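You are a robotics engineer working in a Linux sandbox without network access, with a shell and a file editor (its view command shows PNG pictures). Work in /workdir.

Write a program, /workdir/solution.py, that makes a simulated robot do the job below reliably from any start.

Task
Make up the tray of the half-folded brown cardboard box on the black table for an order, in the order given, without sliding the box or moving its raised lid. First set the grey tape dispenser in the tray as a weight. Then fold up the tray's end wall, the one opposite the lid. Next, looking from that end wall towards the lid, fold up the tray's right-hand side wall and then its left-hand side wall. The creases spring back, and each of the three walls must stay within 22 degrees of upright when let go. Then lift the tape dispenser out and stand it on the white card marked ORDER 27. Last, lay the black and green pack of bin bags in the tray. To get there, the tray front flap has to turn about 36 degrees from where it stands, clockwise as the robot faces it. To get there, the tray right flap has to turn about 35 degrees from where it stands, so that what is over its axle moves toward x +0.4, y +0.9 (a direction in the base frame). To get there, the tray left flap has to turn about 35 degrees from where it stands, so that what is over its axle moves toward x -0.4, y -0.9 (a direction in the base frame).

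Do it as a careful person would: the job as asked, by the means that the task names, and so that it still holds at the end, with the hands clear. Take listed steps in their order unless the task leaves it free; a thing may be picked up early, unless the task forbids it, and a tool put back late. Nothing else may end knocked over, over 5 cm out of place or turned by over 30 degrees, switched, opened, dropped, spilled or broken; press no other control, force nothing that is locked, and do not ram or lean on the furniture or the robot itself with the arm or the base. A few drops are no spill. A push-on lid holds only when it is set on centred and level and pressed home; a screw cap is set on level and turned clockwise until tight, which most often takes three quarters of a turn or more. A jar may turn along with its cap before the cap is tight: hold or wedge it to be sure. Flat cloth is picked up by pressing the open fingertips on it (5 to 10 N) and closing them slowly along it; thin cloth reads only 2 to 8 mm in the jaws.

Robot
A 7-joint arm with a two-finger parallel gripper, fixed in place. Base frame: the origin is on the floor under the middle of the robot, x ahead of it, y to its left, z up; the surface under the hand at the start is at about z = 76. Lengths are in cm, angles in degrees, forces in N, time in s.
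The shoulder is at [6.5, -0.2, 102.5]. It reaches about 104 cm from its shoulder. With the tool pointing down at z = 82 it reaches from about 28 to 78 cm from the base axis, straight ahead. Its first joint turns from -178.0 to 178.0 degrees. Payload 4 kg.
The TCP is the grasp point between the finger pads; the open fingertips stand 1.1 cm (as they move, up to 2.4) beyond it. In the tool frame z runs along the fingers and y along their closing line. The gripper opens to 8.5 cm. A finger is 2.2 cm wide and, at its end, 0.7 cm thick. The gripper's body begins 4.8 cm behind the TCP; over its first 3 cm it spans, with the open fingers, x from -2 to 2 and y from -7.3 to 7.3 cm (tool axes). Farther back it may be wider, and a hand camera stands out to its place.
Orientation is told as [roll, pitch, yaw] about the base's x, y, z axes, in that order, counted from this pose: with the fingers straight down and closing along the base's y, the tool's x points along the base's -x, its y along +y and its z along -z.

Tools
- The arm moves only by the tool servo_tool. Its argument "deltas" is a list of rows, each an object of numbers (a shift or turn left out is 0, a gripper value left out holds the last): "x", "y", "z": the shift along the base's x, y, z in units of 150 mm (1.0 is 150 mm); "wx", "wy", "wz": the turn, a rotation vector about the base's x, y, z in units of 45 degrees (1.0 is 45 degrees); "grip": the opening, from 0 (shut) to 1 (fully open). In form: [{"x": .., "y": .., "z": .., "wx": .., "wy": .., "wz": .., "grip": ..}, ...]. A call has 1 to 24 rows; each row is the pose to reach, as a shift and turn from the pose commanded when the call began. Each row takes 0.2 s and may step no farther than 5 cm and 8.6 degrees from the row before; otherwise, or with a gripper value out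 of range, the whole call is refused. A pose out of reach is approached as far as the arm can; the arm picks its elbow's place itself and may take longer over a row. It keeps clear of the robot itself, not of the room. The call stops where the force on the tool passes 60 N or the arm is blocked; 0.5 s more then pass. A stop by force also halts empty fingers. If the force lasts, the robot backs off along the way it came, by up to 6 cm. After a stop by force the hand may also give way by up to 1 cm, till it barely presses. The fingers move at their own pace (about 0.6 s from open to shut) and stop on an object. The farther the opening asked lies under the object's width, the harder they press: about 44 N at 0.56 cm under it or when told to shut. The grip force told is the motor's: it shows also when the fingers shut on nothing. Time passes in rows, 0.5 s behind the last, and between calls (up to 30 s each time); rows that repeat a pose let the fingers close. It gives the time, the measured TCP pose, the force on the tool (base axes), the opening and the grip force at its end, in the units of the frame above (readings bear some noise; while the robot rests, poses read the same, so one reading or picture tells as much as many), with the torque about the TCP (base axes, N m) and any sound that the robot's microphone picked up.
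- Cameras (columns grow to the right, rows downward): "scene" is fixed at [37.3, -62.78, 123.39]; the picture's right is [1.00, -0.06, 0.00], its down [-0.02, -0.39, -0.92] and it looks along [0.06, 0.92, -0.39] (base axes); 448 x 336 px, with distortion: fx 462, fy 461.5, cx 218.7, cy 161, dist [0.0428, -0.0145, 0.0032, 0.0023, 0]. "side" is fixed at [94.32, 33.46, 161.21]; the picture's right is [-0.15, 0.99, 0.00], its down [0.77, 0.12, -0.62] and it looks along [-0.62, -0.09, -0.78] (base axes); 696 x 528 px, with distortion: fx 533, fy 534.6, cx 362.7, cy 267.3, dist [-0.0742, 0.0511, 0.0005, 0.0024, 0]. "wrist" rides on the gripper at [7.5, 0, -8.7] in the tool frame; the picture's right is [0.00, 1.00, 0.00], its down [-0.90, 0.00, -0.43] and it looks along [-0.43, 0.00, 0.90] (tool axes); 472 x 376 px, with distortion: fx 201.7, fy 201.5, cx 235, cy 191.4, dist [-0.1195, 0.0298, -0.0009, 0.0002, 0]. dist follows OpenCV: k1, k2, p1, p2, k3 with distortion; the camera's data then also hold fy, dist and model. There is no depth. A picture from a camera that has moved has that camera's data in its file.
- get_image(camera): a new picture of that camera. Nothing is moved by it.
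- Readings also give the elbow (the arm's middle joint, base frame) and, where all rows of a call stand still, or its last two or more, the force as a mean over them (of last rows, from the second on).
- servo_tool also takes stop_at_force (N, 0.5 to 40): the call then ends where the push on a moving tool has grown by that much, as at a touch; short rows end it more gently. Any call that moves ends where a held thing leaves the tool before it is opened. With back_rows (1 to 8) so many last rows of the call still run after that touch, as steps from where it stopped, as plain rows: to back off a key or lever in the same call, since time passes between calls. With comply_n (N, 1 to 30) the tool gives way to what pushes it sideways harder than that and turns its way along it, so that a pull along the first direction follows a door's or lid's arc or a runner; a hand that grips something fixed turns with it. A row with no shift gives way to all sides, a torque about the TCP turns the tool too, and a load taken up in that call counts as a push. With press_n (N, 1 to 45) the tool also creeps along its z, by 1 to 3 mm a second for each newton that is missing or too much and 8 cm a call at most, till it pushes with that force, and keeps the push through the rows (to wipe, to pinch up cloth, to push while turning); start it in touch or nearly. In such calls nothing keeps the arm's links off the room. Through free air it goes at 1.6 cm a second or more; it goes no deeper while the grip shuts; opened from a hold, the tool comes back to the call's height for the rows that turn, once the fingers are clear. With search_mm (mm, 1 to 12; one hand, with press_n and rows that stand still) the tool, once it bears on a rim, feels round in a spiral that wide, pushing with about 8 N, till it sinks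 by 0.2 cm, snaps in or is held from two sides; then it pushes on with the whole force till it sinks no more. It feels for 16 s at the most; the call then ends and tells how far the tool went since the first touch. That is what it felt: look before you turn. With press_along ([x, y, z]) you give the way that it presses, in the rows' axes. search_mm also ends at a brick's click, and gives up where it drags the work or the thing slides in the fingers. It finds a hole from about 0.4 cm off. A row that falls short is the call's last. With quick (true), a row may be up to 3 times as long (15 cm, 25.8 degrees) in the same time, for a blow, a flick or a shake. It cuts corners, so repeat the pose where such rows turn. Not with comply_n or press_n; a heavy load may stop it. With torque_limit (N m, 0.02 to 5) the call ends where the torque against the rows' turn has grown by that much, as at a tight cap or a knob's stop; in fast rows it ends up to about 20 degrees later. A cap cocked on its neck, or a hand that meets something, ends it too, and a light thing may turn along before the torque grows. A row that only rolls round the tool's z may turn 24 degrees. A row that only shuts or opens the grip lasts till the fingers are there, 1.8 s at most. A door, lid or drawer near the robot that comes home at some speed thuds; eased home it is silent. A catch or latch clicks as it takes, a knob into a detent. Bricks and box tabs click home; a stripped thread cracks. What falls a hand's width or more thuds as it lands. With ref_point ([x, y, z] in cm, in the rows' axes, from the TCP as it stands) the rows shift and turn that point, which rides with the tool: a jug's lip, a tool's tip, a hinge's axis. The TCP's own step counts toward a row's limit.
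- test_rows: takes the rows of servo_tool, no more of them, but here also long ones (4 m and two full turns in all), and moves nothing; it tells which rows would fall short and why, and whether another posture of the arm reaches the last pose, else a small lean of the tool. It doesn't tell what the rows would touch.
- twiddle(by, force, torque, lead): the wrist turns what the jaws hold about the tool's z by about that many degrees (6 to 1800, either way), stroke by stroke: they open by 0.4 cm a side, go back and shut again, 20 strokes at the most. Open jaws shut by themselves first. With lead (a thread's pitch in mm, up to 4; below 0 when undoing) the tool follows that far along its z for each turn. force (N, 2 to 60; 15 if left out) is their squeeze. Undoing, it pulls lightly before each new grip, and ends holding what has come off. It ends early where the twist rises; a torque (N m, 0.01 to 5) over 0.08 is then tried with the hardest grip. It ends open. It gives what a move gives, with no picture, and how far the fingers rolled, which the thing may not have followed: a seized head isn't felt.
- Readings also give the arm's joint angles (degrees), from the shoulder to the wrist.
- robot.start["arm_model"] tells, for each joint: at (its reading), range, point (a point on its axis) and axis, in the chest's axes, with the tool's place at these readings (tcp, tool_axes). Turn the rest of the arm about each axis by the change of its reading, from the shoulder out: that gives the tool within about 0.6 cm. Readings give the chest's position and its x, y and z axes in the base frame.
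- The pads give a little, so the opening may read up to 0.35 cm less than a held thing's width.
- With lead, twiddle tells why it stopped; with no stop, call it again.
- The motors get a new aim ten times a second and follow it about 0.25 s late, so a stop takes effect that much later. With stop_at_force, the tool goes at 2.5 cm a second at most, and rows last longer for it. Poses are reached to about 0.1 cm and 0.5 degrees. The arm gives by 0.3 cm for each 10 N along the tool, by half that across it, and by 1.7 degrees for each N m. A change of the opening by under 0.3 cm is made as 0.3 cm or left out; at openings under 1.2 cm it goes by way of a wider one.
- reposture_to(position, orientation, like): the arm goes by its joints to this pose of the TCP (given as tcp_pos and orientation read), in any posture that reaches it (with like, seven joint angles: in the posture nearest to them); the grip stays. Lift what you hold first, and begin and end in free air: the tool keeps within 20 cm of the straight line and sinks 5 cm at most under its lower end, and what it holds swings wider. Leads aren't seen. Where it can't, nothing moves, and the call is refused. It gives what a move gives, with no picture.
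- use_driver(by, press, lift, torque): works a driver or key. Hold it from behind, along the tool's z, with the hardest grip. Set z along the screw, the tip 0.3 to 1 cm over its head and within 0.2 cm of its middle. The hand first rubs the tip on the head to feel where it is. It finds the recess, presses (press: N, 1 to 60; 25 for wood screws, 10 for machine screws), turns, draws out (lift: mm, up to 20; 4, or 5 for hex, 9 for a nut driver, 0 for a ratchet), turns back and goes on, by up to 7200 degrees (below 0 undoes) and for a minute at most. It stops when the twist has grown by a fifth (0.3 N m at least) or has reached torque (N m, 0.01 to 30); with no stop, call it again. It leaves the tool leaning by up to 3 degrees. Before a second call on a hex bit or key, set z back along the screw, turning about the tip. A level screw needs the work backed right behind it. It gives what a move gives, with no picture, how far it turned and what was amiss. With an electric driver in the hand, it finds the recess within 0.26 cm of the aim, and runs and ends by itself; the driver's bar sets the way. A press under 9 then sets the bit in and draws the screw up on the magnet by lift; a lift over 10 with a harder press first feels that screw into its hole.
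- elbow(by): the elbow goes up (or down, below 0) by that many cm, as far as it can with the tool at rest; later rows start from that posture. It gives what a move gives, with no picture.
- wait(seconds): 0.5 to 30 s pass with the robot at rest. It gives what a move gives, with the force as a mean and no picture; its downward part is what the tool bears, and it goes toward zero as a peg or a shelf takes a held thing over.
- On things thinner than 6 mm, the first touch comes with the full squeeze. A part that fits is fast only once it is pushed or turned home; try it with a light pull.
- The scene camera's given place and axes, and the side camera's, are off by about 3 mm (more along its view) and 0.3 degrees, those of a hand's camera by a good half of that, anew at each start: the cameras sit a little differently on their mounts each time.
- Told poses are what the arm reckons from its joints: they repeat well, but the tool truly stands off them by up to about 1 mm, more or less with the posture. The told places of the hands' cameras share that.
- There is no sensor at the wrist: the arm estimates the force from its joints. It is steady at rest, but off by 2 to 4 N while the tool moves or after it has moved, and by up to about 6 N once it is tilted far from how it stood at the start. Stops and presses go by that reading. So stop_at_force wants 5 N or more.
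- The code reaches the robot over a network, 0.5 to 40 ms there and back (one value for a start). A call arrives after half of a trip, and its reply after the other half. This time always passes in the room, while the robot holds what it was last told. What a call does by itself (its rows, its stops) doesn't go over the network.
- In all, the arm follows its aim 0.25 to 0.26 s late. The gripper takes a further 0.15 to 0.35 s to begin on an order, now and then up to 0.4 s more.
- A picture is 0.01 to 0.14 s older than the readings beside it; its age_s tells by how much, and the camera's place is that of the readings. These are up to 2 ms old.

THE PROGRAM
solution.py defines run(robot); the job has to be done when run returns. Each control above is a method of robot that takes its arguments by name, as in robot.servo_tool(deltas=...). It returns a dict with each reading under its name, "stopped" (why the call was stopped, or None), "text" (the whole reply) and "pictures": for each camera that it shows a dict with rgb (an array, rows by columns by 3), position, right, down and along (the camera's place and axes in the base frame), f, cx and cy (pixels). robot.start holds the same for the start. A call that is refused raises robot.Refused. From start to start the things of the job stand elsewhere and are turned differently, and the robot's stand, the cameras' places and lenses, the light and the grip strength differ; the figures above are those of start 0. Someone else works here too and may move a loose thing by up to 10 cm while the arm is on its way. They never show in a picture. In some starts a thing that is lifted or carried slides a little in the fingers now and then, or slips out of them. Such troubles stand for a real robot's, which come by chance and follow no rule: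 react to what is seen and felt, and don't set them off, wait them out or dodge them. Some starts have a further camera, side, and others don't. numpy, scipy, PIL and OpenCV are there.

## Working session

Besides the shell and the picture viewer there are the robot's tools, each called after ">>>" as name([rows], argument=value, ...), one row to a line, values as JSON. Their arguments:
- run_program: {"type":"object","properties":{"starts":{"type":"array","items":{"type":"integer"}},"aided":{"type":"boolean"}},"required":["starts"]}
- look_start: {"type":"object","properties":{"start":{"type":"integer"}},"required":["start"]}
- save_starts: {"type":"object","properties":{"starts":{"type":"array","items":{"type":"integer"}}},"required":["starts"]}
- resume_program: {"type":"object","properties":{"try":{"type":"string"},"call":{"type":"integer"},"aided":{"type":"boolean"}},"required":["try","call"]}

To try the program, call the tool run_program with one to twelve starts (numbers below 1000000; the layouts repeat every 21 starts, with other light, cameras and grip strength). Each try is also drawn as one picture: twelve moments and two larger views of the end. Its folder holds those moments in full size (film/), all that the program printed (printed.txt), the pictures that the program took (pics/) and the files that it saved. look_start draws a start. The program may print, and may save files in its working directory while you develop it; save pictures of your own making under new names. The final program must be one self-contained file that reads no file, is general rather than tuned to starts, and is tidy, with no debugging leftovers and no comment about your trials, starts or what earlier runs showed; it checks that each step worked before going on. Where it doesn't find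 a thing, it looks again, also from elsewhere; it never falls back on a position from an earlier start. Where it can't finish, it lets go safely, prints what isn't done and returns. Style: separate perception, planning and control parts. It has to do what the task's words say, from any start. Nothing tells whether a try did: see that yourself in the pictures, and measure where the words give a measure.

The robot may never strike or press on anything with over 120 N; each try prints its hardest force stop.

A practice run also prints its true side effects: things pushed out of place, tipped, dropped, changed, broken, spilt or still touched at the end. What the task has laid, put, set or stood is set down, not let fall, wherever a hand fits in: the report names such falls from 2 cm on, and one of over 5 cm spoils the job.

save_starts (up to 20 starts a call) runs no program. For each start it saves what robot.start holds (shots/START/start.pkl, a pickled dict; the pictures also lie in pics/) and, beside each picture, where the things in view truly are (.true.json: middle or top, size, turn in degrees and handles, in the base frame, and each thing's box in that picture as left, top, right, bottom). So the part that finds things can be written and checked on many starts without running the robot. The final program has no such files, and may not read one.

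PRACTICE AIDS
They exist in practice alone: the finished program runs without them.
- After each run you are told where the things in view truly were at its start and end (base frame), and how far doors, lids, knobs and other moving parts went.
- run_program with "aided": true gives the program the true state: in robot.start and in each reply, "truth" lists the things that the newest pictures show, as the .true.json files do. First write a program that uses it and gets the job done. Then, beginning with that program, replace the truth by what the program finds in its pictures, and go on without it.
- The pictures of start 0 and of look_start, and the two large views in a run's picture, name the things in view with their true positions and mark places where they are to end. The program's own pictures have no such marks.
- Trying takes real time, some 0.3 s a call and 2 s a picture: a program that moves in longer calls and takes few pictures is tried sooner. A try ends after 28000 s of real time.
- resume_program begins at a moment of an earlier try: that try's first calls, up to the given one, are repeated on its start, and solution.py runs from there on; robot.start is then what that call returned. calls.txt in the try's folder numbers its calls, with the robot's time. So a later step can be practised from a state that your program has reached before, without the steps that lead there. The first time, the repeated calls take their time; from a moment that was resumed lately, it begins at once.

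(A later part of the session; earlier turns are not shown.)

```bash
cd /workdir && cat dev/s3_control.py dev/s4_job.py
```

```text
# =============================================================================
# Control
# =============================================================================

class Arm:
    """The robot's calls, in terms of poses."""

    def __init__(self, robot):
        self.robot, self.state = robot, robot.start
        self.held_width = None

    @property
    def pose(self):
        turned = Rotation.from_euler("xyz", self.state["orientation"], degrees=True)
        return make_pose(self.state["tcp_pos"], *turned.as_euler("ZXY", degrees=True))

    @property
    def gap(self):
        return self.state["finger_gap"]

    def is_awry(self):
        """Whether the arm has left the posture that the planning reckons with, as when its wrist flips."""
        *_, bend, last = self.state["joint angles"]
        return bend < 0 or abs(last - twist(self.pose)) > 75

    def picture(self):
        return self.robot.get_image(camera="wrist")["pictures"]["wrist"]

    def move(self, goal, step=4.0, force=None):
        """Go straight to a pose by `step` a row. With `force`, end at such a push and return True."""
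        start = self.pose
        count = int(max(np.linalg.norm((goal - start)[:3]) / step, np.linalg.norm((goal - start)[3:]) / 7.5)) + 1
        position, axes = start[:3], tool_axes(start)
        for poses in np.array_split(np.linspace(start, goal, count + 1)[1:], (count + 22) // 23):
            turns = Rotation.from_matrix(tool_axes(poses) @ axes.T).as_rotvec(degrees=True)
            rows = [dict(zip(("x", "y", "z", "wx", "wy", "wz"), row))
                    for row in np.c_[(poses[:, :3] - position) / 15, turns / 45].tolist()]
            self.state = self.robot.servo_tool(deltas=rows, **({"stop_at_force": force} if force else {}))
            self._check_hold()
            if self.state["stopped"]:
                if force:
                    return True
                raise Mishap(f"the arm was stopped: {self.state['stopped']}")
            position, axes = poses[-1, :3], tool_axes(poses[-1])
        if span(goal - self.pose) > 1.5:
            raise Mishap("the arm fell short of its aim")
        return False

    def feel(self, goal, force):
        """Go slowly towards a pose; True if something is in the way.

        The force reading wanders, so a touch only counts when it comes twice at one place.
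        """
        touched = None
        while self.move(goal, 0.5, force):
            if touched is not None and span(self.pose - touched) < 0.6:
                return True
            touched = self.pose
        return False

    def unwind(self, goal):
        """Go by the joints to a pose in free air, into the posture with the elbow up; False if there is no way."""
        like = [float(angle) for angle in (arm_bearing(goal), 10, 0, 80, 0, 70, twist(goal))]
        angles = Rotation.from_euler("ZXY", goal[3:], degrees=True).as_euler("xyz", degrees=True)
        try:
            self.state = self.robot.reposture_to(position=goal[:3].tolist(), orientation=angles.tolist(), like=like)
        except self.robot.Refused:
            return False
        return True

    def shut(self):
        self.state = self.robot.servo_tool(deltas=[{"grip": 0.0}])

    def open(self):
        self.held_width = None
        if self.gap < FULL_GAP - 0.3:
            self.state = self.robot.servo_tool(deltas=[{"grip": 1.0}])

    def grasp(self, width):
        self.shut()
        if abs(self.gap - width) > 0.8:
            raise Mishap("the fingers did not close on the thing")
        self.held_width = self.gap

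    def _check_hold(self):
        if self.held_width and (self.gap < self.held_width - 1.0 or "left the tool" in (self.state["stopped"] or "")):
            self.held_width = None
            raise Mishap("the thing slipped out of the fingers")


# =============================================================================
# The job
# =============================================================================

SWEEPS = ((60, 25, -10), (70, 40, 5, -35))     # bearings from which to look over the table
ALLOWED = (68.0, 112.0)     # the walls' angles up from flat, as the task asks
UPRIGHT = (74.0, 106.0)     # the same with room for error
# An end wall that is past upright jams its corner tabs against the side walls as these come up.
RESTS = ((82.0, 89.0), UPRIGHT, UPRIGHT)
FLATTENED = 20.0            # taken as the angle of a wall whose rim does not show above the tray
MOST_SLIDE = 3.8            # by which a thing can sink in the fingers and still be held
TRIES = 8


class Job:
    def __init__(self, robot):
        self.arm = Arm(robot)
        self.things = {}
        self.homes = {}     # where each thing was first seen
        self.clutter = Room()
        self.casts = []
        self.load = None    # while a thing is held: that thing as it stood, and the access to it

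    # ---- Moving ----

    def room(self, but=None):
        return Room([thing for kind, thing in self.things.items() if kind is not but])

    def straighten(self):
        """Rise, swerving if need be, and bring the arm into the posture with the elbow up."""
        pose = self.arm.pose
        ends = shifted(pose, max(SURVEY_Z - pose[2], 0) * UP + square_grid(12, 4))
        self.arm.move(self.room().best_leg(pose, ends, hand_spheres(FULL_GAP))[0])
        bearings = sorted(SWEEPS[0], key=lambda bearing: abs(bearing - arm_bearing(pose)))
        if not any(self.arm.unwind(survey_pose(bearing)) for bearing in bearings):
            raise Mishap("the arm cannot be brought into its working posture")

    def travel(self, goal):
        if self.load:
            thing, access = self.load
            path = plan_path(self.room(thing.kind), self.arm.pose, goal, loaded_spheres(thing, access.hold), 3.0)
        else:
            if self.arm.is_awry():
                self.straighten()
            path = plan_path(self.room(), self.arm.pose, goal, hand_spheres(self.arm.gap), 0.0)
        for pose in path:
            self.arm.move(pose)

    def advance(self, goal):
        if self.arm.feel(goal, 8.0):
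            raise Mishap("the hand met something")

    def release(self):
        """Open the hand, and take the load to stand under it."""
        if self.load:
            thing = self.carried()
            self.things[thing.kind] = replace(thing, position=on_table(thing.position))
            self.load = None
        self.arm.open()

    def set_down(self, access):
        """Lower the load till it stands, let it go and draw back."""
        self.arm.feel(shifted(access.hold, -1.0 * UP), 6.0)
        if self.arm.pose[2] > access.hold[2] + MOST_SLIDE:
            raise Mishap("something is under the load")
        self.release()
        self.arm.move(access.near, 1.5)
        self.arm.move(access.hover, 2.5)

    def put_back(self):
        """Set the load down where it was taken from or, failing that, on what is under it."""
        access = self.load[1]
        try:
            self.arm.move(shifted(self.arm.pose, max(access.lifted[2] - self.arm.pose[2], 0) * UP), 1.5)
            self.travel(access.lifted)
            self.set_down(access)
        except Mishap:
            low = shifted(self.arm.pose, (access.hold[2] - 1.0 - self.arm.pose[2]) * UP)
            if self.arm.held_width and not self.arm.feel(low, 6.0):
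                raise

    def let_go(self):
        """Put back whatever is held, open the hand and lift it clear."""
        if self.load and self.arm.held_width:
            self.put_back()
        self.release()
        pose = self.arm.pose
        ends = shifted(pose, max(TABLE_Z + 13 - pose[2], 2.0) * UP + np.arange(-4, 5, 2)[:, None] * heading(pose[3]))
        room = Room([self.things[BOX]] if BOX in self.things else [])
        self.arm.feel(room.best_leg(pose, ends, hand_spheres(FULL_GAP))[0], 15.0)

    # ---- Looking ----

    def carried(self):
        """Where the load is now, or where it would stand under the hand."""
        thing, access = self.load
        pose = self.arm.pose
        turned = pose[3] - access.hold[3]
        position = pose[:3] + turn(UP, turned) @ (thing.position - access.hold[:3])
        return replace(thing, position=position, yaw=thing.yaw + turned)

    def view(self):
        picture = self.arm.picture()
        self.casts.append(colour_cast(picture))
        return View(picture, np.median(self.casts, axis=0), self.arm.gap)

    def known(self):
        return {**self.things, self.load[0].kind: self.carried()} if self.load else self.things

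    def look(self, kind, view=None, radius=14.0):
        """Look for a thing round its last place; how far it has shifted, or None if it is not seen."""
        last = self.things[kind]
        thing = find(view or self.view(), kind, self.known(), last.position, radius)
        if not is_match(thing, last):
            return None
        self.things[kind] = thing
        return thing.shift_from(last)

    def sweep(self, kinds, bearings):
        """Look over the whole table from high up, and note the things of these kinds."""
        views = []
        for bearing in sorted(bearings, reverse=bool(arm_bearing(self.arm.pose) > np.mean(bearings))):
            self.travel(survey_pose(bearing))
            views.append((self.view(), SHOULDER + 60 * heading(bearing)))
        for kind in kinds:
            found = [find(view, kind, self.things, middle, 42.0) for view, middle in views]
            found = list(filter(is_match, found))
            if found:
                self.things[kind] = likeliest(found, self.things.get(BOX))
                self.homes.setdefault(kind, self.things[kind].position)
        if PACK in kinds and PACK in self.things:
            outline = find_clutter([view for view, _ in views], self.things, self.things[PACK].position)
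            self.clutter = Room(outline=outline)

    def home_in(self, kind, viewpoint):
        """Look at a thing from the pose `viewpoint()`, anew after each shift; whether it was seen to stay."""
        for _ in range(3):
            self.travel(viewpoint())
            shift = self.look(kind)
            if shift is None or shift < 3.0:
                return shift is not None
        return False

    def locate(self, kind):
        """Place a thing exactly from close by, after looking all over for it if need be."""
        def viewpoint():
            return plan_view(self.room(), self.arm.pose, self.things[kind])

        for bearings in (None, *SWEEPS):
            if bearings:
                self.sweep([kind], bearings)
            if kind in self.things and self.home_in(kind, viewpoint):
                return
        raise Failure(f"the {kind.name} was not found")

    def is_in_place(self, kind, onto):
        self.travel(plan_view(self.room(), self.arm.pose, self.things[onto]))
        view = self.view()
        seen = self.look(kind, view) is not None
        self.look(onto, view)
        return seen and lies_well(self.things[kind], self.things[onto])

    def measure_walls(self, *moved):
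        """Look at the box after these walls may have moved, and give the walls' angles."""
        for _ in range(3):
            last = self.things[BOX]
            self.travel(plan_view(self.room(), self.arm.pose, last))
            view = self.view().without(self.things[DISPENSER], self.things.get(PACK))
            box = find_box(view, self.things, last.position, 14.0, [WALLS[index] for index in moved])
            if is_match(box, last):
                touched = [index in moved or angle not in HALF_FOLDED for index, angle in enumerate(box.angles)]
                angles = [wall_angle(view, box, wall) or FLATTENED for wall in WALLS]
                self.things[BOX] = box.with_angles(np.where(touched, angles, box.angles))
                return self.things[BOX].angles
            self.locate(BOX)
        raise Failure("the tray's walls cannot be made out")

    def walls_outside(self, low, high):
        return [index for index, angle in enumerate(self.measure_walls(0)) if not low <= angle <= high]

    # ---- Steps ----

    def survey(self):
        self.arm.open()
        self.straighten()
        self.sweep((BOX, CARD, DISPENSER, PACK), SWEEPS[0])

    def pick(self, kind, onto):
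        """Go down to a thing, looking at each stage whether it is still there, and lift it."""
        def plan():
            return plan_picking(self.room(kind), self.clutter, self.arm.pose,
                                self.things[kind], self.homes[kind], self.things[onto])

        def confirm(tolerance):
            """From so close the thing's ends are out of view, so small shifts along it don't count."""
            last = self.things[kind]
            shift = self.look(kind)
            if shift is not None and shift < 3.0:
                self.things[kind] = self.things[kind].abreast_of(last)
                shift = self.things[kind].shift_from(last)
            if shift is None or shift > tolerance:
                raise Mishap(f"the {kind.name} is not where it was")

        if not self.home_in(kind, lambda: plan().hover):
            raise Mishap(f"the {kind.name} is not where it was")
        self.advance(plan().near)
        confirm(1.8)
        thing, access = self.things[kind], plan()
        self.advance(access.near)
        self.advance(access.hold)
        confirm(2.0)
        self.arm.grasp(kind.size[1])
        self.load = (thing, access)
        self.arm.move(access.lifted, 1.5)
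        return access

    def place(self, kind, onto):
        """Carry the load over its destination, see that this is still there, and set the load down."""
        thing, pick = self.load
        for _ in range(3):
            access = plan_placing(self.room(kind), thing, pick.hold, self.things[onto])
            if access.room < TOUCHING:
                break
            self.travel(access.lifted)
            shift = self.look(onto)
            if shift is None and onto is BOX:
                break
            if shift is None or shift < 1.5:
                self.set_down(access)
                return
        raise Mishap(f"the {kind.name} cannot be set down on the {onto.name}")

    def transfer(self, kind, onto):
        lost = kind not in self.things
        for _ in range(TRIES):
            try:
                self.locate(onto)
                if lost:
                    self.locate(kind)
                lost = True
                access = self.pick(kind, onto)
                if access.is_low:
                    self.set_down(plan_access(self.room(kind), self.carried(), shifted(access.lifted, -SKIM)))
                    continue
                self.place(kind, onto)
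                if self.is_in_place(kind, onto):
                    return
            except Mishap as mishap:
                print(f"Trying again: {mishap}.")
                self.let_go()
        raise Failure(f"the {kind.name} could not be put in its place")

    def roll_back(self):
        """Take hold of the pack where it lies and turn it about its axis, towards lying print up."""
        over, hold, *way, away = plan_righting(self.room(PACK), self.arm.pose, self.things[PACK], self.things[BOX])
        self.travel(over)
        self.advance(hold)
        self.arm.grasp(PACK.size[1])
        for pose in way:
            self.arm.move(pose, 1.0)
        self.arm.open()
        self.arm.move(away, 1.5)

    def right_pack(self):
        """See that the pack lies in the tray the right way up; after a fall it may have rolled over."""
        for _ in range(TRIES):
            if abs(self.things[PACK].shape.roll) < 20:
                return
            try:
                self.roll_back()
            except Mishap as mishap:
                print(f"Trying again: {mishap}.")
                self.let_go()
            if not self.is_in_place(PACK, BOX):
                self.transfer(PACK, BOX)
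        raise Failure("the pack of bin bags stays on its side")

    def push_wall(self, index, rest):
        """Push a wall past the angle `rest` by as much as it springs back."""
        box = self.things[BOX]
        over, behind, *way = plan_push(self.room(), self.arm.pose, box, index, rest)
        self.travel(over)
        self.arm.shut()
        self.advance(behind)
        self.things[BOX] = box.with_angles([*box.angles[:index], rest, *box.angles[index + 1:]])
        for pose in way:
            self.arm.move(pose, 1.0)
        self.arm.open()

    def fold(self, index):
        """Fold a wall till it rests upright, each push putting right what the last one missed."""
        low, high = RESTS[index]
        aim = (low + high) / 2
        rest = aim - 1.5
        for _ in range(TRIES):
            before = self.things[BOX]
            try:
                if before.angles[index] < LOW_WALL:
                    self.push_wall(index, LOW_WALL + 2.0)
                self.push_wall(index, rest)
            except Mishap as mishap:
                print(f"Trying again: {mishap}.")
                self.let_go()
            angle = self.measure_walls(0, index)[index]
            if low <= angle <= high:
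                return
            fell_short = LOW_WALL + 10 < angle < low and self.things[BOX].shift_from(before) < 1.0
            rest = min(rest + aim - angle, aim + 8.0) if fell_short else aim
        raise Failure(f"the {WALLS[index].name} does not stay upright")

    def mend_walls(self, low, high):
        """Fold again any wall that has been pushed back."""
        for index in self.walls_outside(low, high):
            self.fold(index)

    def take_weight_out(self):
        """Stand the dispenser on the card. If it knocked a wall down, it first has to be the weight again."""
        for _ in range(3):
            self.transfer(DISPENSER, CARD)
            if not self.walls_outside(*ALLOWED):
                return
            print("Trying again: a wall has been knocked down.")
            self.transfer(DISPENSER, BOX)
            self.mend_walls(*UPRIGHT)
        raise Failure("the walls do not stay up without the weight")

    def withdraw(self):
        self.let_go()
        self.travel(survey_pose(np.clip(arm_bearing(self.arm.pose), min(SWEEPS[0]), max(SWEEPS[0]))))

    def steps(self):
        return [("find the things", self.survey),
                ("set the tape dispenser in the tray", partial(self.transfer, DISPENSER, BOX)),
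                ("fold up the end wall", partial(self.fold, 0)),
                ("fold up the right-hand wall", partial(self.fold, 1)),
                ("fold up the left-hand wall", partial(self.fold, 2)),
                ("see that all three walls stay up", partial(self.mend_walls, *UPRIGHT)),
                ("stand the tape dispenser on the order card", self.take_weight_out),
                ("lay the pack of bin bags in the tray", partial(self.transfer, PACK, BOX)),
                ("see that the pack lies the right way up", self.right_pack),
                ("see that the walls are still up", partial(self.mend_walls, *ALLOWED))]


def run(robot):
    job = Job(robot)
    steps = job.steps()
    try:
        while steps:
            steps[0][1]()
            steps.pop(0)
    except (Failure, Mishap, robot.Refused) as trouble:
        print(f"Stopped, because {trouble}.")
    try:
        job.withdraw()
    except (Mishap, robot.Refused) as trouble:
        print(f"The hand could not be taken clear, because {trouble}.")
    print("Not done: " + "; ".join(name for name, _ in steps) + "." if steps else "Done.")
```

```bash
cd /workdir && cat dev/s1_perception.py
```

```text
# =============================================================================
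# Perception
# =============================================================================

# What the open gripper hides of the wrist picture, in the camera's normalised coordinates.
GRIPPER_OUTLINE = np.array([(-1.3, 0.70), (-0.85, 0.37), (-0.68, 0.40), (-0.43, 0.12), (-0.31, 0.12),
                            (-0.31, 0.27), (-0.39, 0.50), (-0.25, 0.59), (0.25, 0.59), (0.39, 0.50),
                            (0.31, 0.27), (0.31, 0.12), (0.45, 0.12), (0.68, 0.40), (0.85, 0.37),
                            (1.3, 0.70), (1.3, 1.2), (-1.3, 1.2)])
FINGERTIP_ROW = 0.12
SURE = {BOX: 0.40, CARD: 0.65, DISPENSER: 0.52, PACK: 0.48}     # the least scores of true matches


def colour_features(rgb, most_green):
    """Lightness, warmth and greenness; the last two hardly change with the shading."""
    red, green, blue = np.moveaxis(np.asarray(rgb, np.float32), -1, 0)
    total = red + green + blue + 45.0
    return np.stack([0.2 * np.log(total), 1.8 * (red - blue) / total,
                     most_green * np.tanh(1.2 * (2 * green - red - blue) / total / most_green)], axis=-1)


def colour_cast(picture):
    """The light's colour, from the gripper's neutral black at the foot of a wrist picture."""
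    black = np.asarray(picture["rgb"][-24:-4], np.float32).reshape(-1, 3) + 2.0
    black = black[black.sum(axis=1) <= np.percentile(black.sum(axis=1), 75)].mean(axis=0)
    return np.clip(black / black.mean(), 0.8, 1.25)


class View:
    """One picture of the wrist camera, and which of its pixels may be used."""

    def __init__(self, picture, cast, gap):
        self.origin = np.array(picture["position"], float)
        self.axes = np.array([picture["right"], picture["down"], picture["along"]], float)
        self.focal = np.array([picture["f"], picture.get("fy", picture["f"])], float)
        self.centre = np.array([picture["cx"], picture["cy"]], float)
        self.dist = np.array(picture.get("dist", np.zeros(5)), float)
        rgb = np.asarray(picture["rgb"], np.float32)
        tinted = np.clip((215 - rgb.min(axis=-1, keepdims=True)) / 40, 0, 1)    # burnt-out whites bear no cast
        self.rgb = (rgb / cast ** tinted).astype(np.float32)
        self.most_green, self._blurred = 10.0, {}
        self.usable = np.zeros(rgb.shape[:2], np.uint8)
        self.usable[3:-3, 3:-3] = 1
        if gap > 8.0:
            cv2.fillPoly(self.usable, [(GRIPPER_OUTLINE * self.focal + self.centre).round().astype(np.int32)], 0)
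        else:
            self.usable[int(FINGERTIP_ROW * self.focal[1] + self.centre[1]):] = 0

    def muted(self):
        """The same view, with strong green counting no more than other contrasts do."""
        other = copy.copy(self)
        other.most_green, other._blurred = 0.25, {}
        return other

    def without(self, *things):
        """The same view with the pixels of these things left out."""
        height, width = self.usable.shape
        pixels = np.stack(np.meshgrid(np.arange(1.5, width, 4), np.arange(1.5, height, 4)), axis=-1)
        flat = cv2.undistortPoints(((pixels - self.centre) / self.focal).reshape(-1, 1, 2), np.eye(3), self.dist)
        rays = np.c_[flat[:, 0], np.ones(len(flat))] @ self.axes
        covered = np.zeros(len(rays), bool)
        for thing in things:
            if thing:
                covered |= np.isfinite(thing.cast(self.origin, rays)[0])
        covered = cv2.resize(covered.reshape(pixels.shape[:2]).astype(np.uint8), (width, height))
        other = copy.copy(self)
        other.usable = self.usable * (1 - cv2.dilate(covered, np.ones((7, 7), np.uint8)))
        return other

    def project(self, points):
        """The pixels of points; what is behind the camera or far off its axis lands outside."""
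        x, y, z = np.moveaxis(((points - self.origin) @ self.axes.T).astype(np.float32), -1, 0)
        k1, k2, p1, p2, k3 = (float(k) for k in self.dist)
        x, y = x / np.maximum(z, 0.01), y / np.maximum(z, 0.01)
        r2 = np.minimum(x * x + y * y, 3.5)
        scale = 1 + r2 * (k1 + r2 * (k2 + r2 * k3))
        xd = x * scale + 2 * p1 * x * y + p2 * (r2 + 2 * x * x)
        yd = y * scale + 2 * p2 * x * y + p1 * (r2 + 2 * y * y)
        pixels = np.stack([xd, yd], axis=-1) * self.focal + self.centre
        return np.where(((z > 1) & (r2 < 3.5))[..., None], pixels, -100).astype(np.float32)

    def pixels_per_cm(self, point):
        return self.focal[0] / np.linalg.norm(point - self.origin)

    def read(self, pixels, blur):
        """The features at a 2-D array of pixels, blurred by so many pixels, and their usability."""
        level = int(round(2 * np.log2(max(blur, 0.5))))
        if level not in self._blurred:
            self._blurred[level] = colour_features(cv2.GaussianBlur(self.rgb, (0, 0), 2 ** (level / 2)),
                                                   self.most_green)
        return (cv2.remap(self._blurred[level], pixels, None, cv2.INTER_LINEAR),
                cv2.remap(self.usable, pixels, None, cv2.INTER_NEAREST).astype(np.float32))


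class Template:
    """How a thing and a rim of ground round it look from one view, as points in its own frame."""

    def __init__(self, view, thing, ground, spacing):
        corners = thing.to_base(thing.shape.corners.reshape(-1, 3))
        middle = (corners.min(axis=0) + corners.max(axis=0)) / 2
        distance = np.linalg.norm(middle - view.origin)
        along = (middle - view.origin) / distance
        right = np.cross(along, view.axes[1])
        right /= np.linalg.norm(right)
        plane = np.array([right, np.cross(along, right)])
        seen = corners - view.origin
        outline = seen @ plane.T * (distance / np.maximum(seen @ along, 0.4 * distance))[:, None]
        rim = max(1, round(1.6 * thing.kind.grain / spacing))
        steps = [np.arange(low - (rim + 0.37) * spacing, high + rim * spacing, spacing)
                 for low, high in zip(outline.min(axis=0), outline.max(axis=0))]
        grid = np.stack(np.meshgrid(*steps), axis=-1)
        rays = along * distance + grid.reshape(-1, 2) @ plane
        length, colours = thing.cast(view.origin, rays)
        hit = np.isfinite(length)
        near = cv2.dilate(hit.reshape(grid.shape[:2]).astype(np.uint8), np.ones((3, 3), np.uint8), iterations=rim)
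        keep = near.ravel() > 0
        length = np.where(hit, length, (thing.position[2] - view.origin[2]) / np.minimum(rays[:, 2], -0.1))
        self.points = thing.to_own(view.origin + rays[keep] * length[keep, None])
        self.features = colour_features(np.where(hit[:, None], colours, ground)[keep], view.most_green)
        self.blur = 0.5 * spacing * view.pixels_per_cm(middle)
        self.view = view

    def scores(self, positions, yaw):
        """The correlation with the picture at each position, less where much is hidden."""
        points = self.points @ turn(UP, yaw).T + positions[:, None]
        seen, weight = self.view.read(self.view.project(points), self.blur)
        count = weight.sum(axis=1) + 1e-6
        seen = seen * weight[..., None]
        seen_sum, own_sum = np.einsum("pnc->pc", seen), weight @ self.features
        both = np.einsum("pnc,nc->p", seen, self.features) - (seen_sum * own_sum).sum(axis=1) / count
        seen_spread = np.einsum("pnc,pnc->p", seen, seen) - (seen_sum ** 2).sum(axis=1) / count
        own_spread = weight @ (self.features ** 2).sum(axis=1) - (own_sum ** 2).sum(axis=1) / count
        tint = ((seen_sum - own_sum)[:, 1:] ** 2).sum(axis=1) / count
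        seen_spread = np.maximum(seen_spread, 0) + 0.5 * tint + count * 0.02 ** 2
        own_spread = np.maximum(own_spread, 0) + count * 0.02 ** 2
        correlation = both / (0.5 * np.sqrt(seen_spread * own_spread) + 0.25 * (seen_spread + own_spread))
        return correlation * np.clip(count / len(self.points) / 0.5, 0, 1)


def score_of(thing):
    return thing.score


def refine(view, thing, ground):
    """Slide and turn a thing to where it matches the picture best."""
    for share in (1.0, 0.5, 0.25, 0.12):
        step = share * thing.kind.grain
        template = Template(view, thing, ground, max(share, 0.45) * thing.kind.grain)
        for _ in range(4):
            positions = thing.position + square_grid(2 * step, step)
            yaws = thing.yaw + np.degrees(2.5 * step / thing.kind.size[0]) * np.arange(-1, 2)
            scores = np.array([template.scores(positions, yaw) for yaw in yaws])
            i, j = np.unravel_index(scores.argmax(), scores.shape)
            thing = replace(thing, position=positions[j], yaw=wrap(yaws[i]), score=float(scores[i, j]))
            if (i, j) == (1, len(positions) // 2):
                break
    return thing


def best_look(view, thing, ground):
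    """Refine a thing in the one of its looks that suits the picture best.

    The pack's green band marks it out but lies anywhere across it, so it is placed in a muted view.
    """
    if len(thing.kind.shapes) == 1:
        return refine(view, thing, ground)
    muted = view.muted()
    positions = thing.to_base([(x, y, 0) for x in np.arange(-3, 3.1, 0.75) for y in np.arange(-4, 4.1, 0.4)])
    looks = []
    for shape, half_turn in itertools.product(thing.kind.shapes, (0, 180)):
        look = replace(thing, shape=shape, yaw=thing.yaw + half_turn)
        scores = Template(muted, look, ground, 0.8 * thing.kind.grain).scores(positions, look.yaw)
        looks.append(replace(look, position=positions[scores.argmax()], score=float(scores.max())))
    best = max((refine(muted, look, ground) for look in sorted(looks, key=score_of)[-4:]), key=score_of)
    scores = Template(view, best, ground, 0.5 * best.kind.grain).scores(best.position[None], best.yaw)
    return replace(best, score=float(scores[0]))


def search(view, kind, middle, radius, ground, allowed, shapes=None):
    """The best match for a kind of thing, in any yaw, within a square round `middle`."""
    step = 1.5 * kind.grain
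    tile = min(radius, 14.0)
    shapes = shapes or kind.shapes[:4]
    found = []
    for centre in middle + square_grid(radius - tile, 2 * tile):
        positions = centre + square_grid(tile, step)
        shown = view.read(view.project(positions[None] + UP * kind.size[2] / 2), 0)[1][0] > 0
        positions = positions[shown & allowed(positions)]
        if not len(positions):
            continue
        for shape, yaw in itertools.product(shapes, np.arange(0, kind.period, 15.0)):
            thing = Thing(kind, shape, positions.mean(axis=0), yaw)
            scores = Template(view, thing, ground, 1.2 * kind.grain).scores(positions, yaw)
            found.append(replace(thing, position=positions[scores.argmax()], score=float(scores.max())))
    distinct = []
    for thing in sorted(found, key=score_of, reverse=True):
        if len(distinct) < 5 and all(np.linalg.norm(thing.position - other.position) > 3 * step
                                     or abs(wrap(thing.yaw - other.yaw, kind.period)) > 35 for other in distinct):
            distinct.append(thing)
    refined = [refine(view, thing, ground) for thing in distinct]
    return best_look(view, max(refined, key=score_of), ground) if refined else None


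class Edges:
    """Points on straight edges of the box, each with the picture's direction across its edge."""

    def __init__(self, view, box, lines, hide=True):
        starts, ends = np.array(lines, float).transpose(1, 0, 2)
        share = np.linspace(0.04, 0.96, 16)[None, :, None]
        points = (starts[:, None] + share * (ends - starts)[:, None]).reshape(-1, 3)
        ahead = points + np.repeat(ends - starts, share.size, axis=0) * 0.02
        rays = box.to_base(points) - view.origin
        free = box.cast(view.origin, rays)[0] > 1 - 0.6 / np.linalg.norm(rays, axis=1)
        keep = free if hide else np.ones(len(points), bool)
        along = view.project(box.to_base(ahead[keep])) - view.project(box.to_base(points[keep]))
        self.across = along[:, ::-1] * (1, -1) / (np.linalg.norm(along, axis=1, keepdims=True) + 1e-6)
        self.points, self.view = points[keep], view

    def profiles(self, points, width):
        """The features on one side of, on, and on the other side of each point, and their usability."""
        pixels = self.view.project(points)
        reads = [self.view.read((pixels + side * width * self.across).astype(np.float32), 0.45 * width)
                 for side in (-1, 0, 1)]
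        return reads[0][0], reads[1][0], reads[2][0], reads[0][1] * reads[2][1]

    def scores(self, positions, yaw, width):
        """How much of the edges shows as a step or a dark line, for the box at each position."""
        before, on, after, weight = self.profiles(self.points @ turn(UP, yaw).T + positions[:, None], width)
        step = np.linalg.norm(after - before, axis=-1)
        line = np.maximum(np.minimum(before[..., 0], after[..., 0]) - on[..., 0], 0)
        strength = step + 6 * line
        return (weight * strength / (strength + 0.06)).sum(axis=1) / (weight.sum(axis=1) + 15)


def rim_lines(wall, angle):
    return [(wall.point(a, wall.height, angle), wall.point(b, wall.height, angle)) for a, b in wall.rim]


def box_edges(view, box, unknown):
    """The edges that tell the box's place: all but those of the walls whose angles are unknown.

    The crease of a folded wall is left out too, as it lies in that wall's shadow.
    """
    left, right = LID_SIDE, LID_SIDE * (1, -1, 1)
    lines = [((x, y, TRAY_FLOOR), (x, 0, TRAY_FLOOR)) for x in (11.65, 17.8) for y in (-10, 10)]
    lines += [(left[2], left[3]), (right[2], right[3])]
    for wall, angle in zip(WALLS, box.angles):
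        if wall not in unknown:
            lines += rim_lines(wall, angle)
            if angle < 65:
                lines += [(wall.point(end, 0.1, 90), wall.point(0, 0.1, 90)) for end in (-10, 10)]
    return Edges(view, box, lines)


def fit_box(view, box, unknown, pull):
    """Place the box exactly by its edges; its height takes up the camera's error along its view.

    Each cm away from where it was thought to be costs `pull` of the score.
    """
    edges = box_edges(view, box, unknown)
    if len(edges.points) < 40:
        return replace(box, score=0.0)
    start, scale = box.position, view.pixels_per_cm(box.position)
    heights = TABLE_Z + np.arange(-0.75, 0.8, 0.15)
    for half_width, step, yaw_step, turns in ((1.8, 0.2, 0.8, 6), (0.4, 0.1, 0.3, 2), (0.15, 0.05, 0.15, 2)):
        positions = box.position + square_grid(half_width, step)
        if step < 0.2:
            positions = np.array([(x, y, z) for x, y, _ in positions for z in heights])
        yaws = box.yaw + yaw_step * np.arange(-turns, turns + 1)
        scores = np.array([edges.scores(positions, yaw, max(1.5, 1.5 * step * scale)) for yaw in yaws])
        merits = scores - pull * np.linalg.norm((positions - start)[:, :2], axis=1)
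        i, j = np.unravel_index(merits.argmax(), merits.shape)
        box = replace(box, position=positions[j], yaw=wrap(yaws[i]), score=float(scores[i, j]))
    return box


def wall_angle(view, box, wall):
    """A wall's angle from where its rim shows, seen from over the tray; None if it does not show."""
    camera = box.to_own(view.origin)
    edge_on = np.degrees(np.arctan2(camera[2], camera @ heading(wall.bearing) - wall.crease))
    angles = np.arange(45.0, min(edge_on, 130.0), 0.5)
    if not len(angles):
        return None
    edges = Edges(view, box, rim_lines(wall, 80.0), hide=False)
    offsets = np.array([wall.point(0, wall.height, a) - wall.point(0, wall.height, 80.0) for a in angles])
    points = box.to_base(edges.points + offsets[:, None])
    before, _, after, weight = edges.profiles(points, 1.5)
    outwards = view.project(points + 0.3 * heading(box.yaw + wall.bearing)) - view.project(points)
    drop = (before - after)[..., :2].sum(axis=-1) * np.sign((outwards * edges.across).sum(axis=-1))
    scores = (weight * drop / (np.abs(drop) + 0.25)).sum(axis=1) / (weight.sum(axis=1) + 3)
    return float(angles[scores.argmax()]) if scores.max() > 0.15 else None


def on_table(point):
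    return np.array([point[0], point[1], TABLE_Z])


def within_reach(positions):
    distance = np.hypot(positions[:, 0], positions[:, 1])
    return (distance > 25) & (distance < 100) & (positions[:, 0] > 0)


def may_be_tray(view, positions):
    """Which places are in reach and pale round about, like the tray's floor; a closed box is brown."""
    lightness = view.rgb.sum(axis=-1)
    ring = positions[:, None] + np.array([7.5 * heading(bearing) for bearing in range(0, 360, 45)])
    pale = cv2.remap(lightness, view.project(ring), None, cv2.INTER_NEAREST) > 0.6 * np.percentile(lightness, 98)
    return within_reach(positions) & (pale.sum(axis=1) >= 3)


def in_tray(box, positions):
    x, y, _ = box.to_own(positions).T
    return (x > -11) & (x < 16) & (np.abs(y) < 10)


def shows_plainly(view, thing):
    template = Template(view, thing, TABLE, thing.kind.grain)
    return template.scores(thing.position + square_grid(1.0, 0.5), thing.yaw).max() > 0.6


def find_box(view, known, middle, radius, unknown=()):
    """The box near `middle`, placed by its edges and scored by them; None if it is not there.

    Its edges repeat, so a new place has to fit clearly better than the last one.
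    """
    view = view.without(known.get(DISPENSER), known.get(PACK))
    last = known.get(BOX)
    angles = last.angles if last else HALF_FOLDED
    rough = search(view, BOX, on_table(middle), radius, TABLE, partial(may_be_tray, view), (box_shape(angles),))
    fresh = fit_box(view, rough.with_angles(angles), unknown, 0.0) if rough and rough.score > 0.4 else None
    if not last:
        return fresh
    same = fit_box(view, last, unknown, 0.04)
    return fresh if fresh and fresh.score > same.score + 0.08 else same


def find(view, kind, known, middle, radius):
    """The best match for a thing near `middle`, on the table or in the tray, or None.

    `known` holds the things as they were last seen, by kind.
    """
    if kind is BOX:
        return find_box(view, known, middle, radius)
    box, last = known.get(BOX), known.get(kind)
    others = [thing for other, thing in known.items() if other not in (kind, BOX)
              and (other is not CARD or shows_plainly(view, thing))]
    view = view.without(*others)

    def outside(positions):
        return within_reach(positions) & ~(in_tray(box, positions) if box else np.False_)

    places = [(view.without(box), TABLE, on_table(middle), radius, outside)]
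    if box and kind is not CARD and np.linalg.norm((box.position - middle)[:2]) < radius + 12:
        places.append((view, BEIGE, on_table(box.position) + TRAY_FLOOR * UP, 13.0, partial(in_tray, box)))
    found = []
    for part, ground, centre, reach, allowed in places:
        found.append(search(part, kind, centre, reach, ground, allowed))
        if last and allowed(last.position[None])[0]:
            found.append(best_look(part, last, ground))
    return max(filter(None, found), key=partial(trust, last=last), default=None)


def find_clutter(views, known, middle):
    """The outline, on the table round `middle`, of the stacks of brown and white goods that stand there."""
    cells = (on_table(middle) + square_grid(20, 1.0)).reshape(41, 41, 3)
    near = np.linalg.norm(cells - on_table(middle), axis=-1) < 11
    votes = np.zeros(near.shape)
    for view in views:
        features, usable = view.without(*known.values()).read(view.project(cells), 1.0)
        if usable[near].mean() > 0.3:
            table = np.median(features[near & (usable > 0)], axis=0)
            lighter, warmer, _ = np.moveaxis(features - table, -1, 0)
            votes += usable * np.where((lighter > 0.12) | (warmer > 0.15), 1, -1)
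    covered = cv2.morphologyEx((votes > 0).astype(np.uint8), cv2.MORPH_OPEN, np.ones((5, 5), np.uint8))
    return cells[covered > cv2.erode(covered, np.ones((3, 3), np.uint8))]


def trust(thing, last):
    """A find's score, raised if it is at the place where the thing last was."""
    return thing.score + (0.12 if last and thing.shift_from(last) < 1.5 else 0.0)


def is_match(thing, last=None):
    return thing is not None and trust(thing, last) > SURE[thing.kind]


def likeliest(matches, box):
    """The best of the matches from several views.

    It counts for a match that other views agree with it, and that it lies near the box of the job.
    """
    def merit(thing):
        agreeing = sum(thing.shift_from(other) < 4.0 for other in matches)
        return thing.score + 0.08 * agreeing - (0.003 * thing.shift_from(box) if box else 0.0)

    return max(matches, key=merit)
```

```bash
cd /workdir && cp dev/final_v3.py solution.py && cat dev/dbg.py && cat dev/sm.sh && cat dev/evr2.py && cat dev/evr3.py && ls runs
```

```text
# ---- development wrapper (never part of the final program) ----
import pickle as _pk, time as _tm
_NAMES={BOX:'half-folded box',CARD:'order card',DISPENSER:'tape dispenser',PACK:'roll of bin bags'}
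class _Rob:
    def __init__(s,r):
        s.r=r; s.start=r.start; s.Refused=r.Refused; s.truth={}; s.st=r.start; s.n=0; s.log=open('log.txt','w'); s.pos={}; s.calls=0; s.take(r.start)
    def say(s,*a): print('[%5.1f #%d]'%(s.st.get('t',0),s.calls),*a,file=s.log,flush=True)
    def take(s,st):
        if 'tcp_pos' in st: s.st=st
        for t in st.get('truth') or []: s.truth[t['name']]=t
        job=_J[0] if _J else None
        for k,n in _NAMES.items():
            t=s.truth.get(n)
            if not t: continue
            c=np.array(t['centre']); o=s.pos.get(n); held=job and job.load and job.load[0].kind is k
            if held:
                p=job.arm.pose.copy(); p[:3]=s.st['tcp_pos']; rel=(c-p[:3])@turn(UP,s.st['orientation'][2]); o=s.pos.get('rel')
                if o is None or np.linalg.norm(rel-o[0])>0.3 or abs(t['tilt']-o[1])>2: s.say('INHAND',n[:6],rel.round(1),'tilt',t['tilt'],'gap',s.st['finger_gap'],'at',c); s.pos['rel']=(rel,t['tilt'])
            elif o is not None and np.linalg.norm(c-o)>(0.15 if k is BOX else 0.5): s.say('MOVED',n[:6],o,'->',c,t['yaw'],t['tilt'],'tcp',s.st['tcp_pos'])
            if held or n not in s.pos or np.linalg.norm(c-s.pos[n])>(0.15 if k is BOX else 0.5): s.pos[n]=c
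        if not(job and job.load): s.pos.pop('rel',None)
        return st
    def __getattr__(s,name):
        def f(**kw):
            st=getattr(s.r,name)(**kw); s.calls+=1; s.take(st)
            if name=='get_image':
                s.n+=1; job=_J[0]
                _pk.dump({'pic':st['pictures'][kw['camera']],'truth':dict(s.truth),'tcp':s.st['tcp_pos'],'ori':s.st['orientation'],'gap':s.st['finger_gap'],'t':s.st['t'],
                          'known':{k.name:(t.position,t.yaw,t.angles,k.shapes.index(t.shape) if t.shape in k.shapes else 0) for k,t in job.known().items()}},open('p%02d.pkl'%s.n,'wb'))
            elif st.get('stopped'): s.say('stop',st['stopped'][:70],st['tcp_pos'],'F',st['wrist_force'])
            return st
        return f
_J=[]
_find,_find_box,_run,_move=find,find_box,run,Arm.move
def _report(kind,th,dt):
    r=_J[0].arm.robot; t=r.truth.get(_NAMES[kind]); e=''
    if th and t:
        d=(th.position-np.array(t['centre']))@turn(UP,t['yaw']); e='err %.1f %.1f %.0f'%(d[0],d[1],wrap(th.yaw-t['yaw'],kind.period))+(' roll %d tilt %d'%(th.shape.roll,t['tilt']) if kind is PACK else '')
    r.say('p%02d'%r.n,kind.name[:9],'%.2f'%th.score if th else None,e or (th and (th.position.round(1),round(th.yaw))),'h %.0f'%(r.st['tcp_pos'][2]-76),'%.1fs'%dt)
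def find(view,kind,*a):
    t=_tm.process_time(); th=_find(view,kind,*a)
    if kind is not BOX: _report(kind,th,_tm.process_time()-t)
    return th
def find_box(*a):
    t=_tm.process_time(); th=_find_box(*a); _report(BOX,th,_tm.process_time()-t); return th
def _mv(s,goal,step=4.0,force=None):
    try: return _move(s,goal,step,force)
    finally: s.robot.say('  mv',np.round(goal,1).tolist(),step,force or '',*(['flaps',[s.robot.truth.get('tray %s'%w,{}).get('now') for w in ('front flap','right flap','left flap','right corner tab','left corner tab')],'at',((np.array(s.state['tcp_pos'])-s.robot.truth['half-folded box']['centre'])@turn(UP,s.robot.truth['half-folded box']['yaw'])).round(1),s.state['wrist_force']] if s.gap<1 else ['j',np.round(s.state['joint angles']).astype(int).tolist()]))
Arm.move=_mv
_mw=Job.measure_walls
def _mw2(s,*i):
    a=_mw(s,*i); r=s.arm.robot; r.say("WALL",i,[float(x) for x in a],[r.truth.get('tray %s flap'%w,{}).get('now') for w in ('front','right','left')]); return a
Job.measure_walls=_mw2
_init=Job.__init__
def _init2(s,robot): _init(s,robot); _J.append(s)
Job.__init__=_init2
_ONLY=None
_steps=Job.steps
def _steps2(s):
    st=_steps(s)
    if not _ONLY: return st
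    def walls():
        T=s.arm.robot.truth; s.things[BOX]=s.things[BOX].with_angles([80.,88.,88.]) if _ONLY[0]>4 else s.things[BOX]
    return [st[0],('walls',walls)]+[st[i] for i in _ONLY]
Job.steps=_steps2
def run(robot):
    _run(_Rob(robot))
# sm.sh RUN : anomalies only
for d in /workdir/runs/$1_start*; do echo "== $(basename $d) $(tr '\n' ' ' < $d/printed.txt | cut -c1-300)"; grep -E "MOVED|left the|passed|blocked|INHAND" $d/log.txt | grep -v "INHAND.*\[ *-\?0\.[0-9]* *-\?0\.[0-9]* *-\?0\.[0-9]* *\] tilt [0-4] " | grep -v "INHAND tape.*tilt [0-2] gap 5" | cut -c1-130; grep WALL $d/log.txt | sed -E 's/.*WALL \(([0-9, ]*)\) (.*) (\[.*\])/\3/' | tr '\n' ' '; echo; done
# which grasp is chosen with the dispenser moved at random
from sol import *
import sys,time,collections
np.set_printoptions(precision=1,suppress=True,linewidth=200)
OFF=np.array([[0,0],[10.6,3.5],[7.1,7.1],[17.7,3.5],[3.5,-3.5],[-3.5,3.5],[7.1,0],[0,7.1],[3.5,3.5],[10.6,-3.5]])
def case(rng):
    off=OFF[rng.integers(len(OFF))]
    mk=lambda k,x,y,yaw:Thing(k,k.shapes[0],np.array([x+off[0],y+off[1],76.]),yaw)
    W={BOX:mk(BOX,44.5,23.3,-25),CARD:mk(CARD,20.5,41.7,45),PACK:mk(PACK,22.7,62.2,45)}; D0=mk(DISPENSER,64.3,-.7,45)
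    while True:
        d=heading(rng.uniform(0,360))*rng.uniform(4,10); D=mk(DISPENSER,64.3+d[0],-.7+d[1],45+rng.uniform(-12,12))
        gap=Room([W[BOX]]).tree.query(D.to_base(D.shape.cloud))[0].min(); q=W[BOX].to_own(D.position)
        if d@heading(45)>-6 and gap>1.5 and (q[0]>21 or q[1]<-14): break
    W[DISPENSER]=D
    return off,W,D0,gap
if __name__=='__main__':
  rng=np.random.default_rng(int(sys.argv[1])); C=collections.Counter()
  for it in range(int(sys.argv[2])):
    off,W,D0,gap=case(rng); D=W[DISPENSER]; room=Room([t for k,t in W.items() if k is not DISPENSER])
    try:
        a=plan_picking(room,Room(),survey_pose(0),D,D0.position,W[BOX]); al=round(D.to_own(a.hold[:3]+0.35*tool_axes(a.hold)[:,2])[0],1); key=(bool(a.is_low),float(abs(al)),float(abs(a.hold[5])))
        if al or a.room<0.8 or a.is_low: print('low' if a.is_low else '   ',off,D0.to_own(D.position)[:2],'yaw %.0f gap %.1f along %.1f lean %.0f room %.1f'%(D.yaw,gap,al,a.hold[5],a.room))
    except Mishap: key='fail'; print(off,D0.to_own(D.position)[:2],'FAIL')
    C[key]+=1
  print(sorted(C.items(),key=str))
from evr2 import *
import sol
rng=np.random.default_rng(int(sys.argv[1])); hand=hand_spheres(8.5)
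for it in range(int(sys.argv[2])):
    off,W,D0,gap=case(rng); D=W[DISPENSER]; room=Room([t for k,t in W.items() if k is not DISPENSER])
    if gap>4.5: continue
    try:
        a=plan_picking(room,Room(),survey_pose(0),D,D0.position,W[BOX])
        if a.room>0.5: continue
        r='room %.1f'%a.room
    except Mishap: r='FAIL'
    o=[]
    for h,lean,al in itertools.product((0,180),(0,15,-15,30,-30,38,-38,45,-45,52,-52,60,-60),(-6.5,-5.5,-3,0,3,5.5,6.5)):
        hold=pose_with(.35*UP,D.to_base((al,0,PACK_AXIS)),D.yaw+h,0,lean)
        if not reachable(hold) or room.clearance(hold,hand)<-.5: continue
        a=plan_access(room,D,hold,(D0.position-D.position+UP)[None]); o.append((round(float(a.room),1),h,lean,al))
    print(off,D0.to_own(D.position)[:2],'yaw %.0f gap %.1f'%(D.yaw,gap),r,sorted(o,reverse=True)[:5],flush=True)
003_start0
004_start0
005_start0
006_start1
006_start13
006_start17
006_start4
006_start5
006_start7
007_start0
007_start13
007_start7
008_start0
009_start0
010_start0
011_start0
012_start0
012_start1
012_start13
012_start7
013_start10
013_start2
013_start3
013_start6
013_start8
013_start9
014_start11
014_start12
014_start14
014_start15
014_start16
014_start18
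014_start19
014_start20
015_start16
016_start16
017_start16
018_start21
018_start22
018_start25
018_start26
018_start28
018_start34
018_start37
018_start38
019_start28
020_start28
021_start28
022_start40
022_start41
022_start42
022_start43
022_start44
022_start45
022_start46
022_start47
022_start48
022_start49
022_start50
022_start51
023_start100
023_start101
023_start102
023_start103
023_start104
023_start105
024_start9
025_start9
026_start106
026_start107
026_start108
026_start109
026_start110
026_start111
026_start112
026_start113
026_start114
026_start115
027_start116
027_start117
027_start118
027_start119
027_start120
027_start121
027_start122
027_start123
027_start124
027_start125
028_start116
029_start116
030_start116
031_start116
032_start126
032_start127
032_start128
032_start129
032_start130
032_start131
032_start132
032_start133
032_start134
032_start135
032_start136
032_start137
033_start128
034_start128
```

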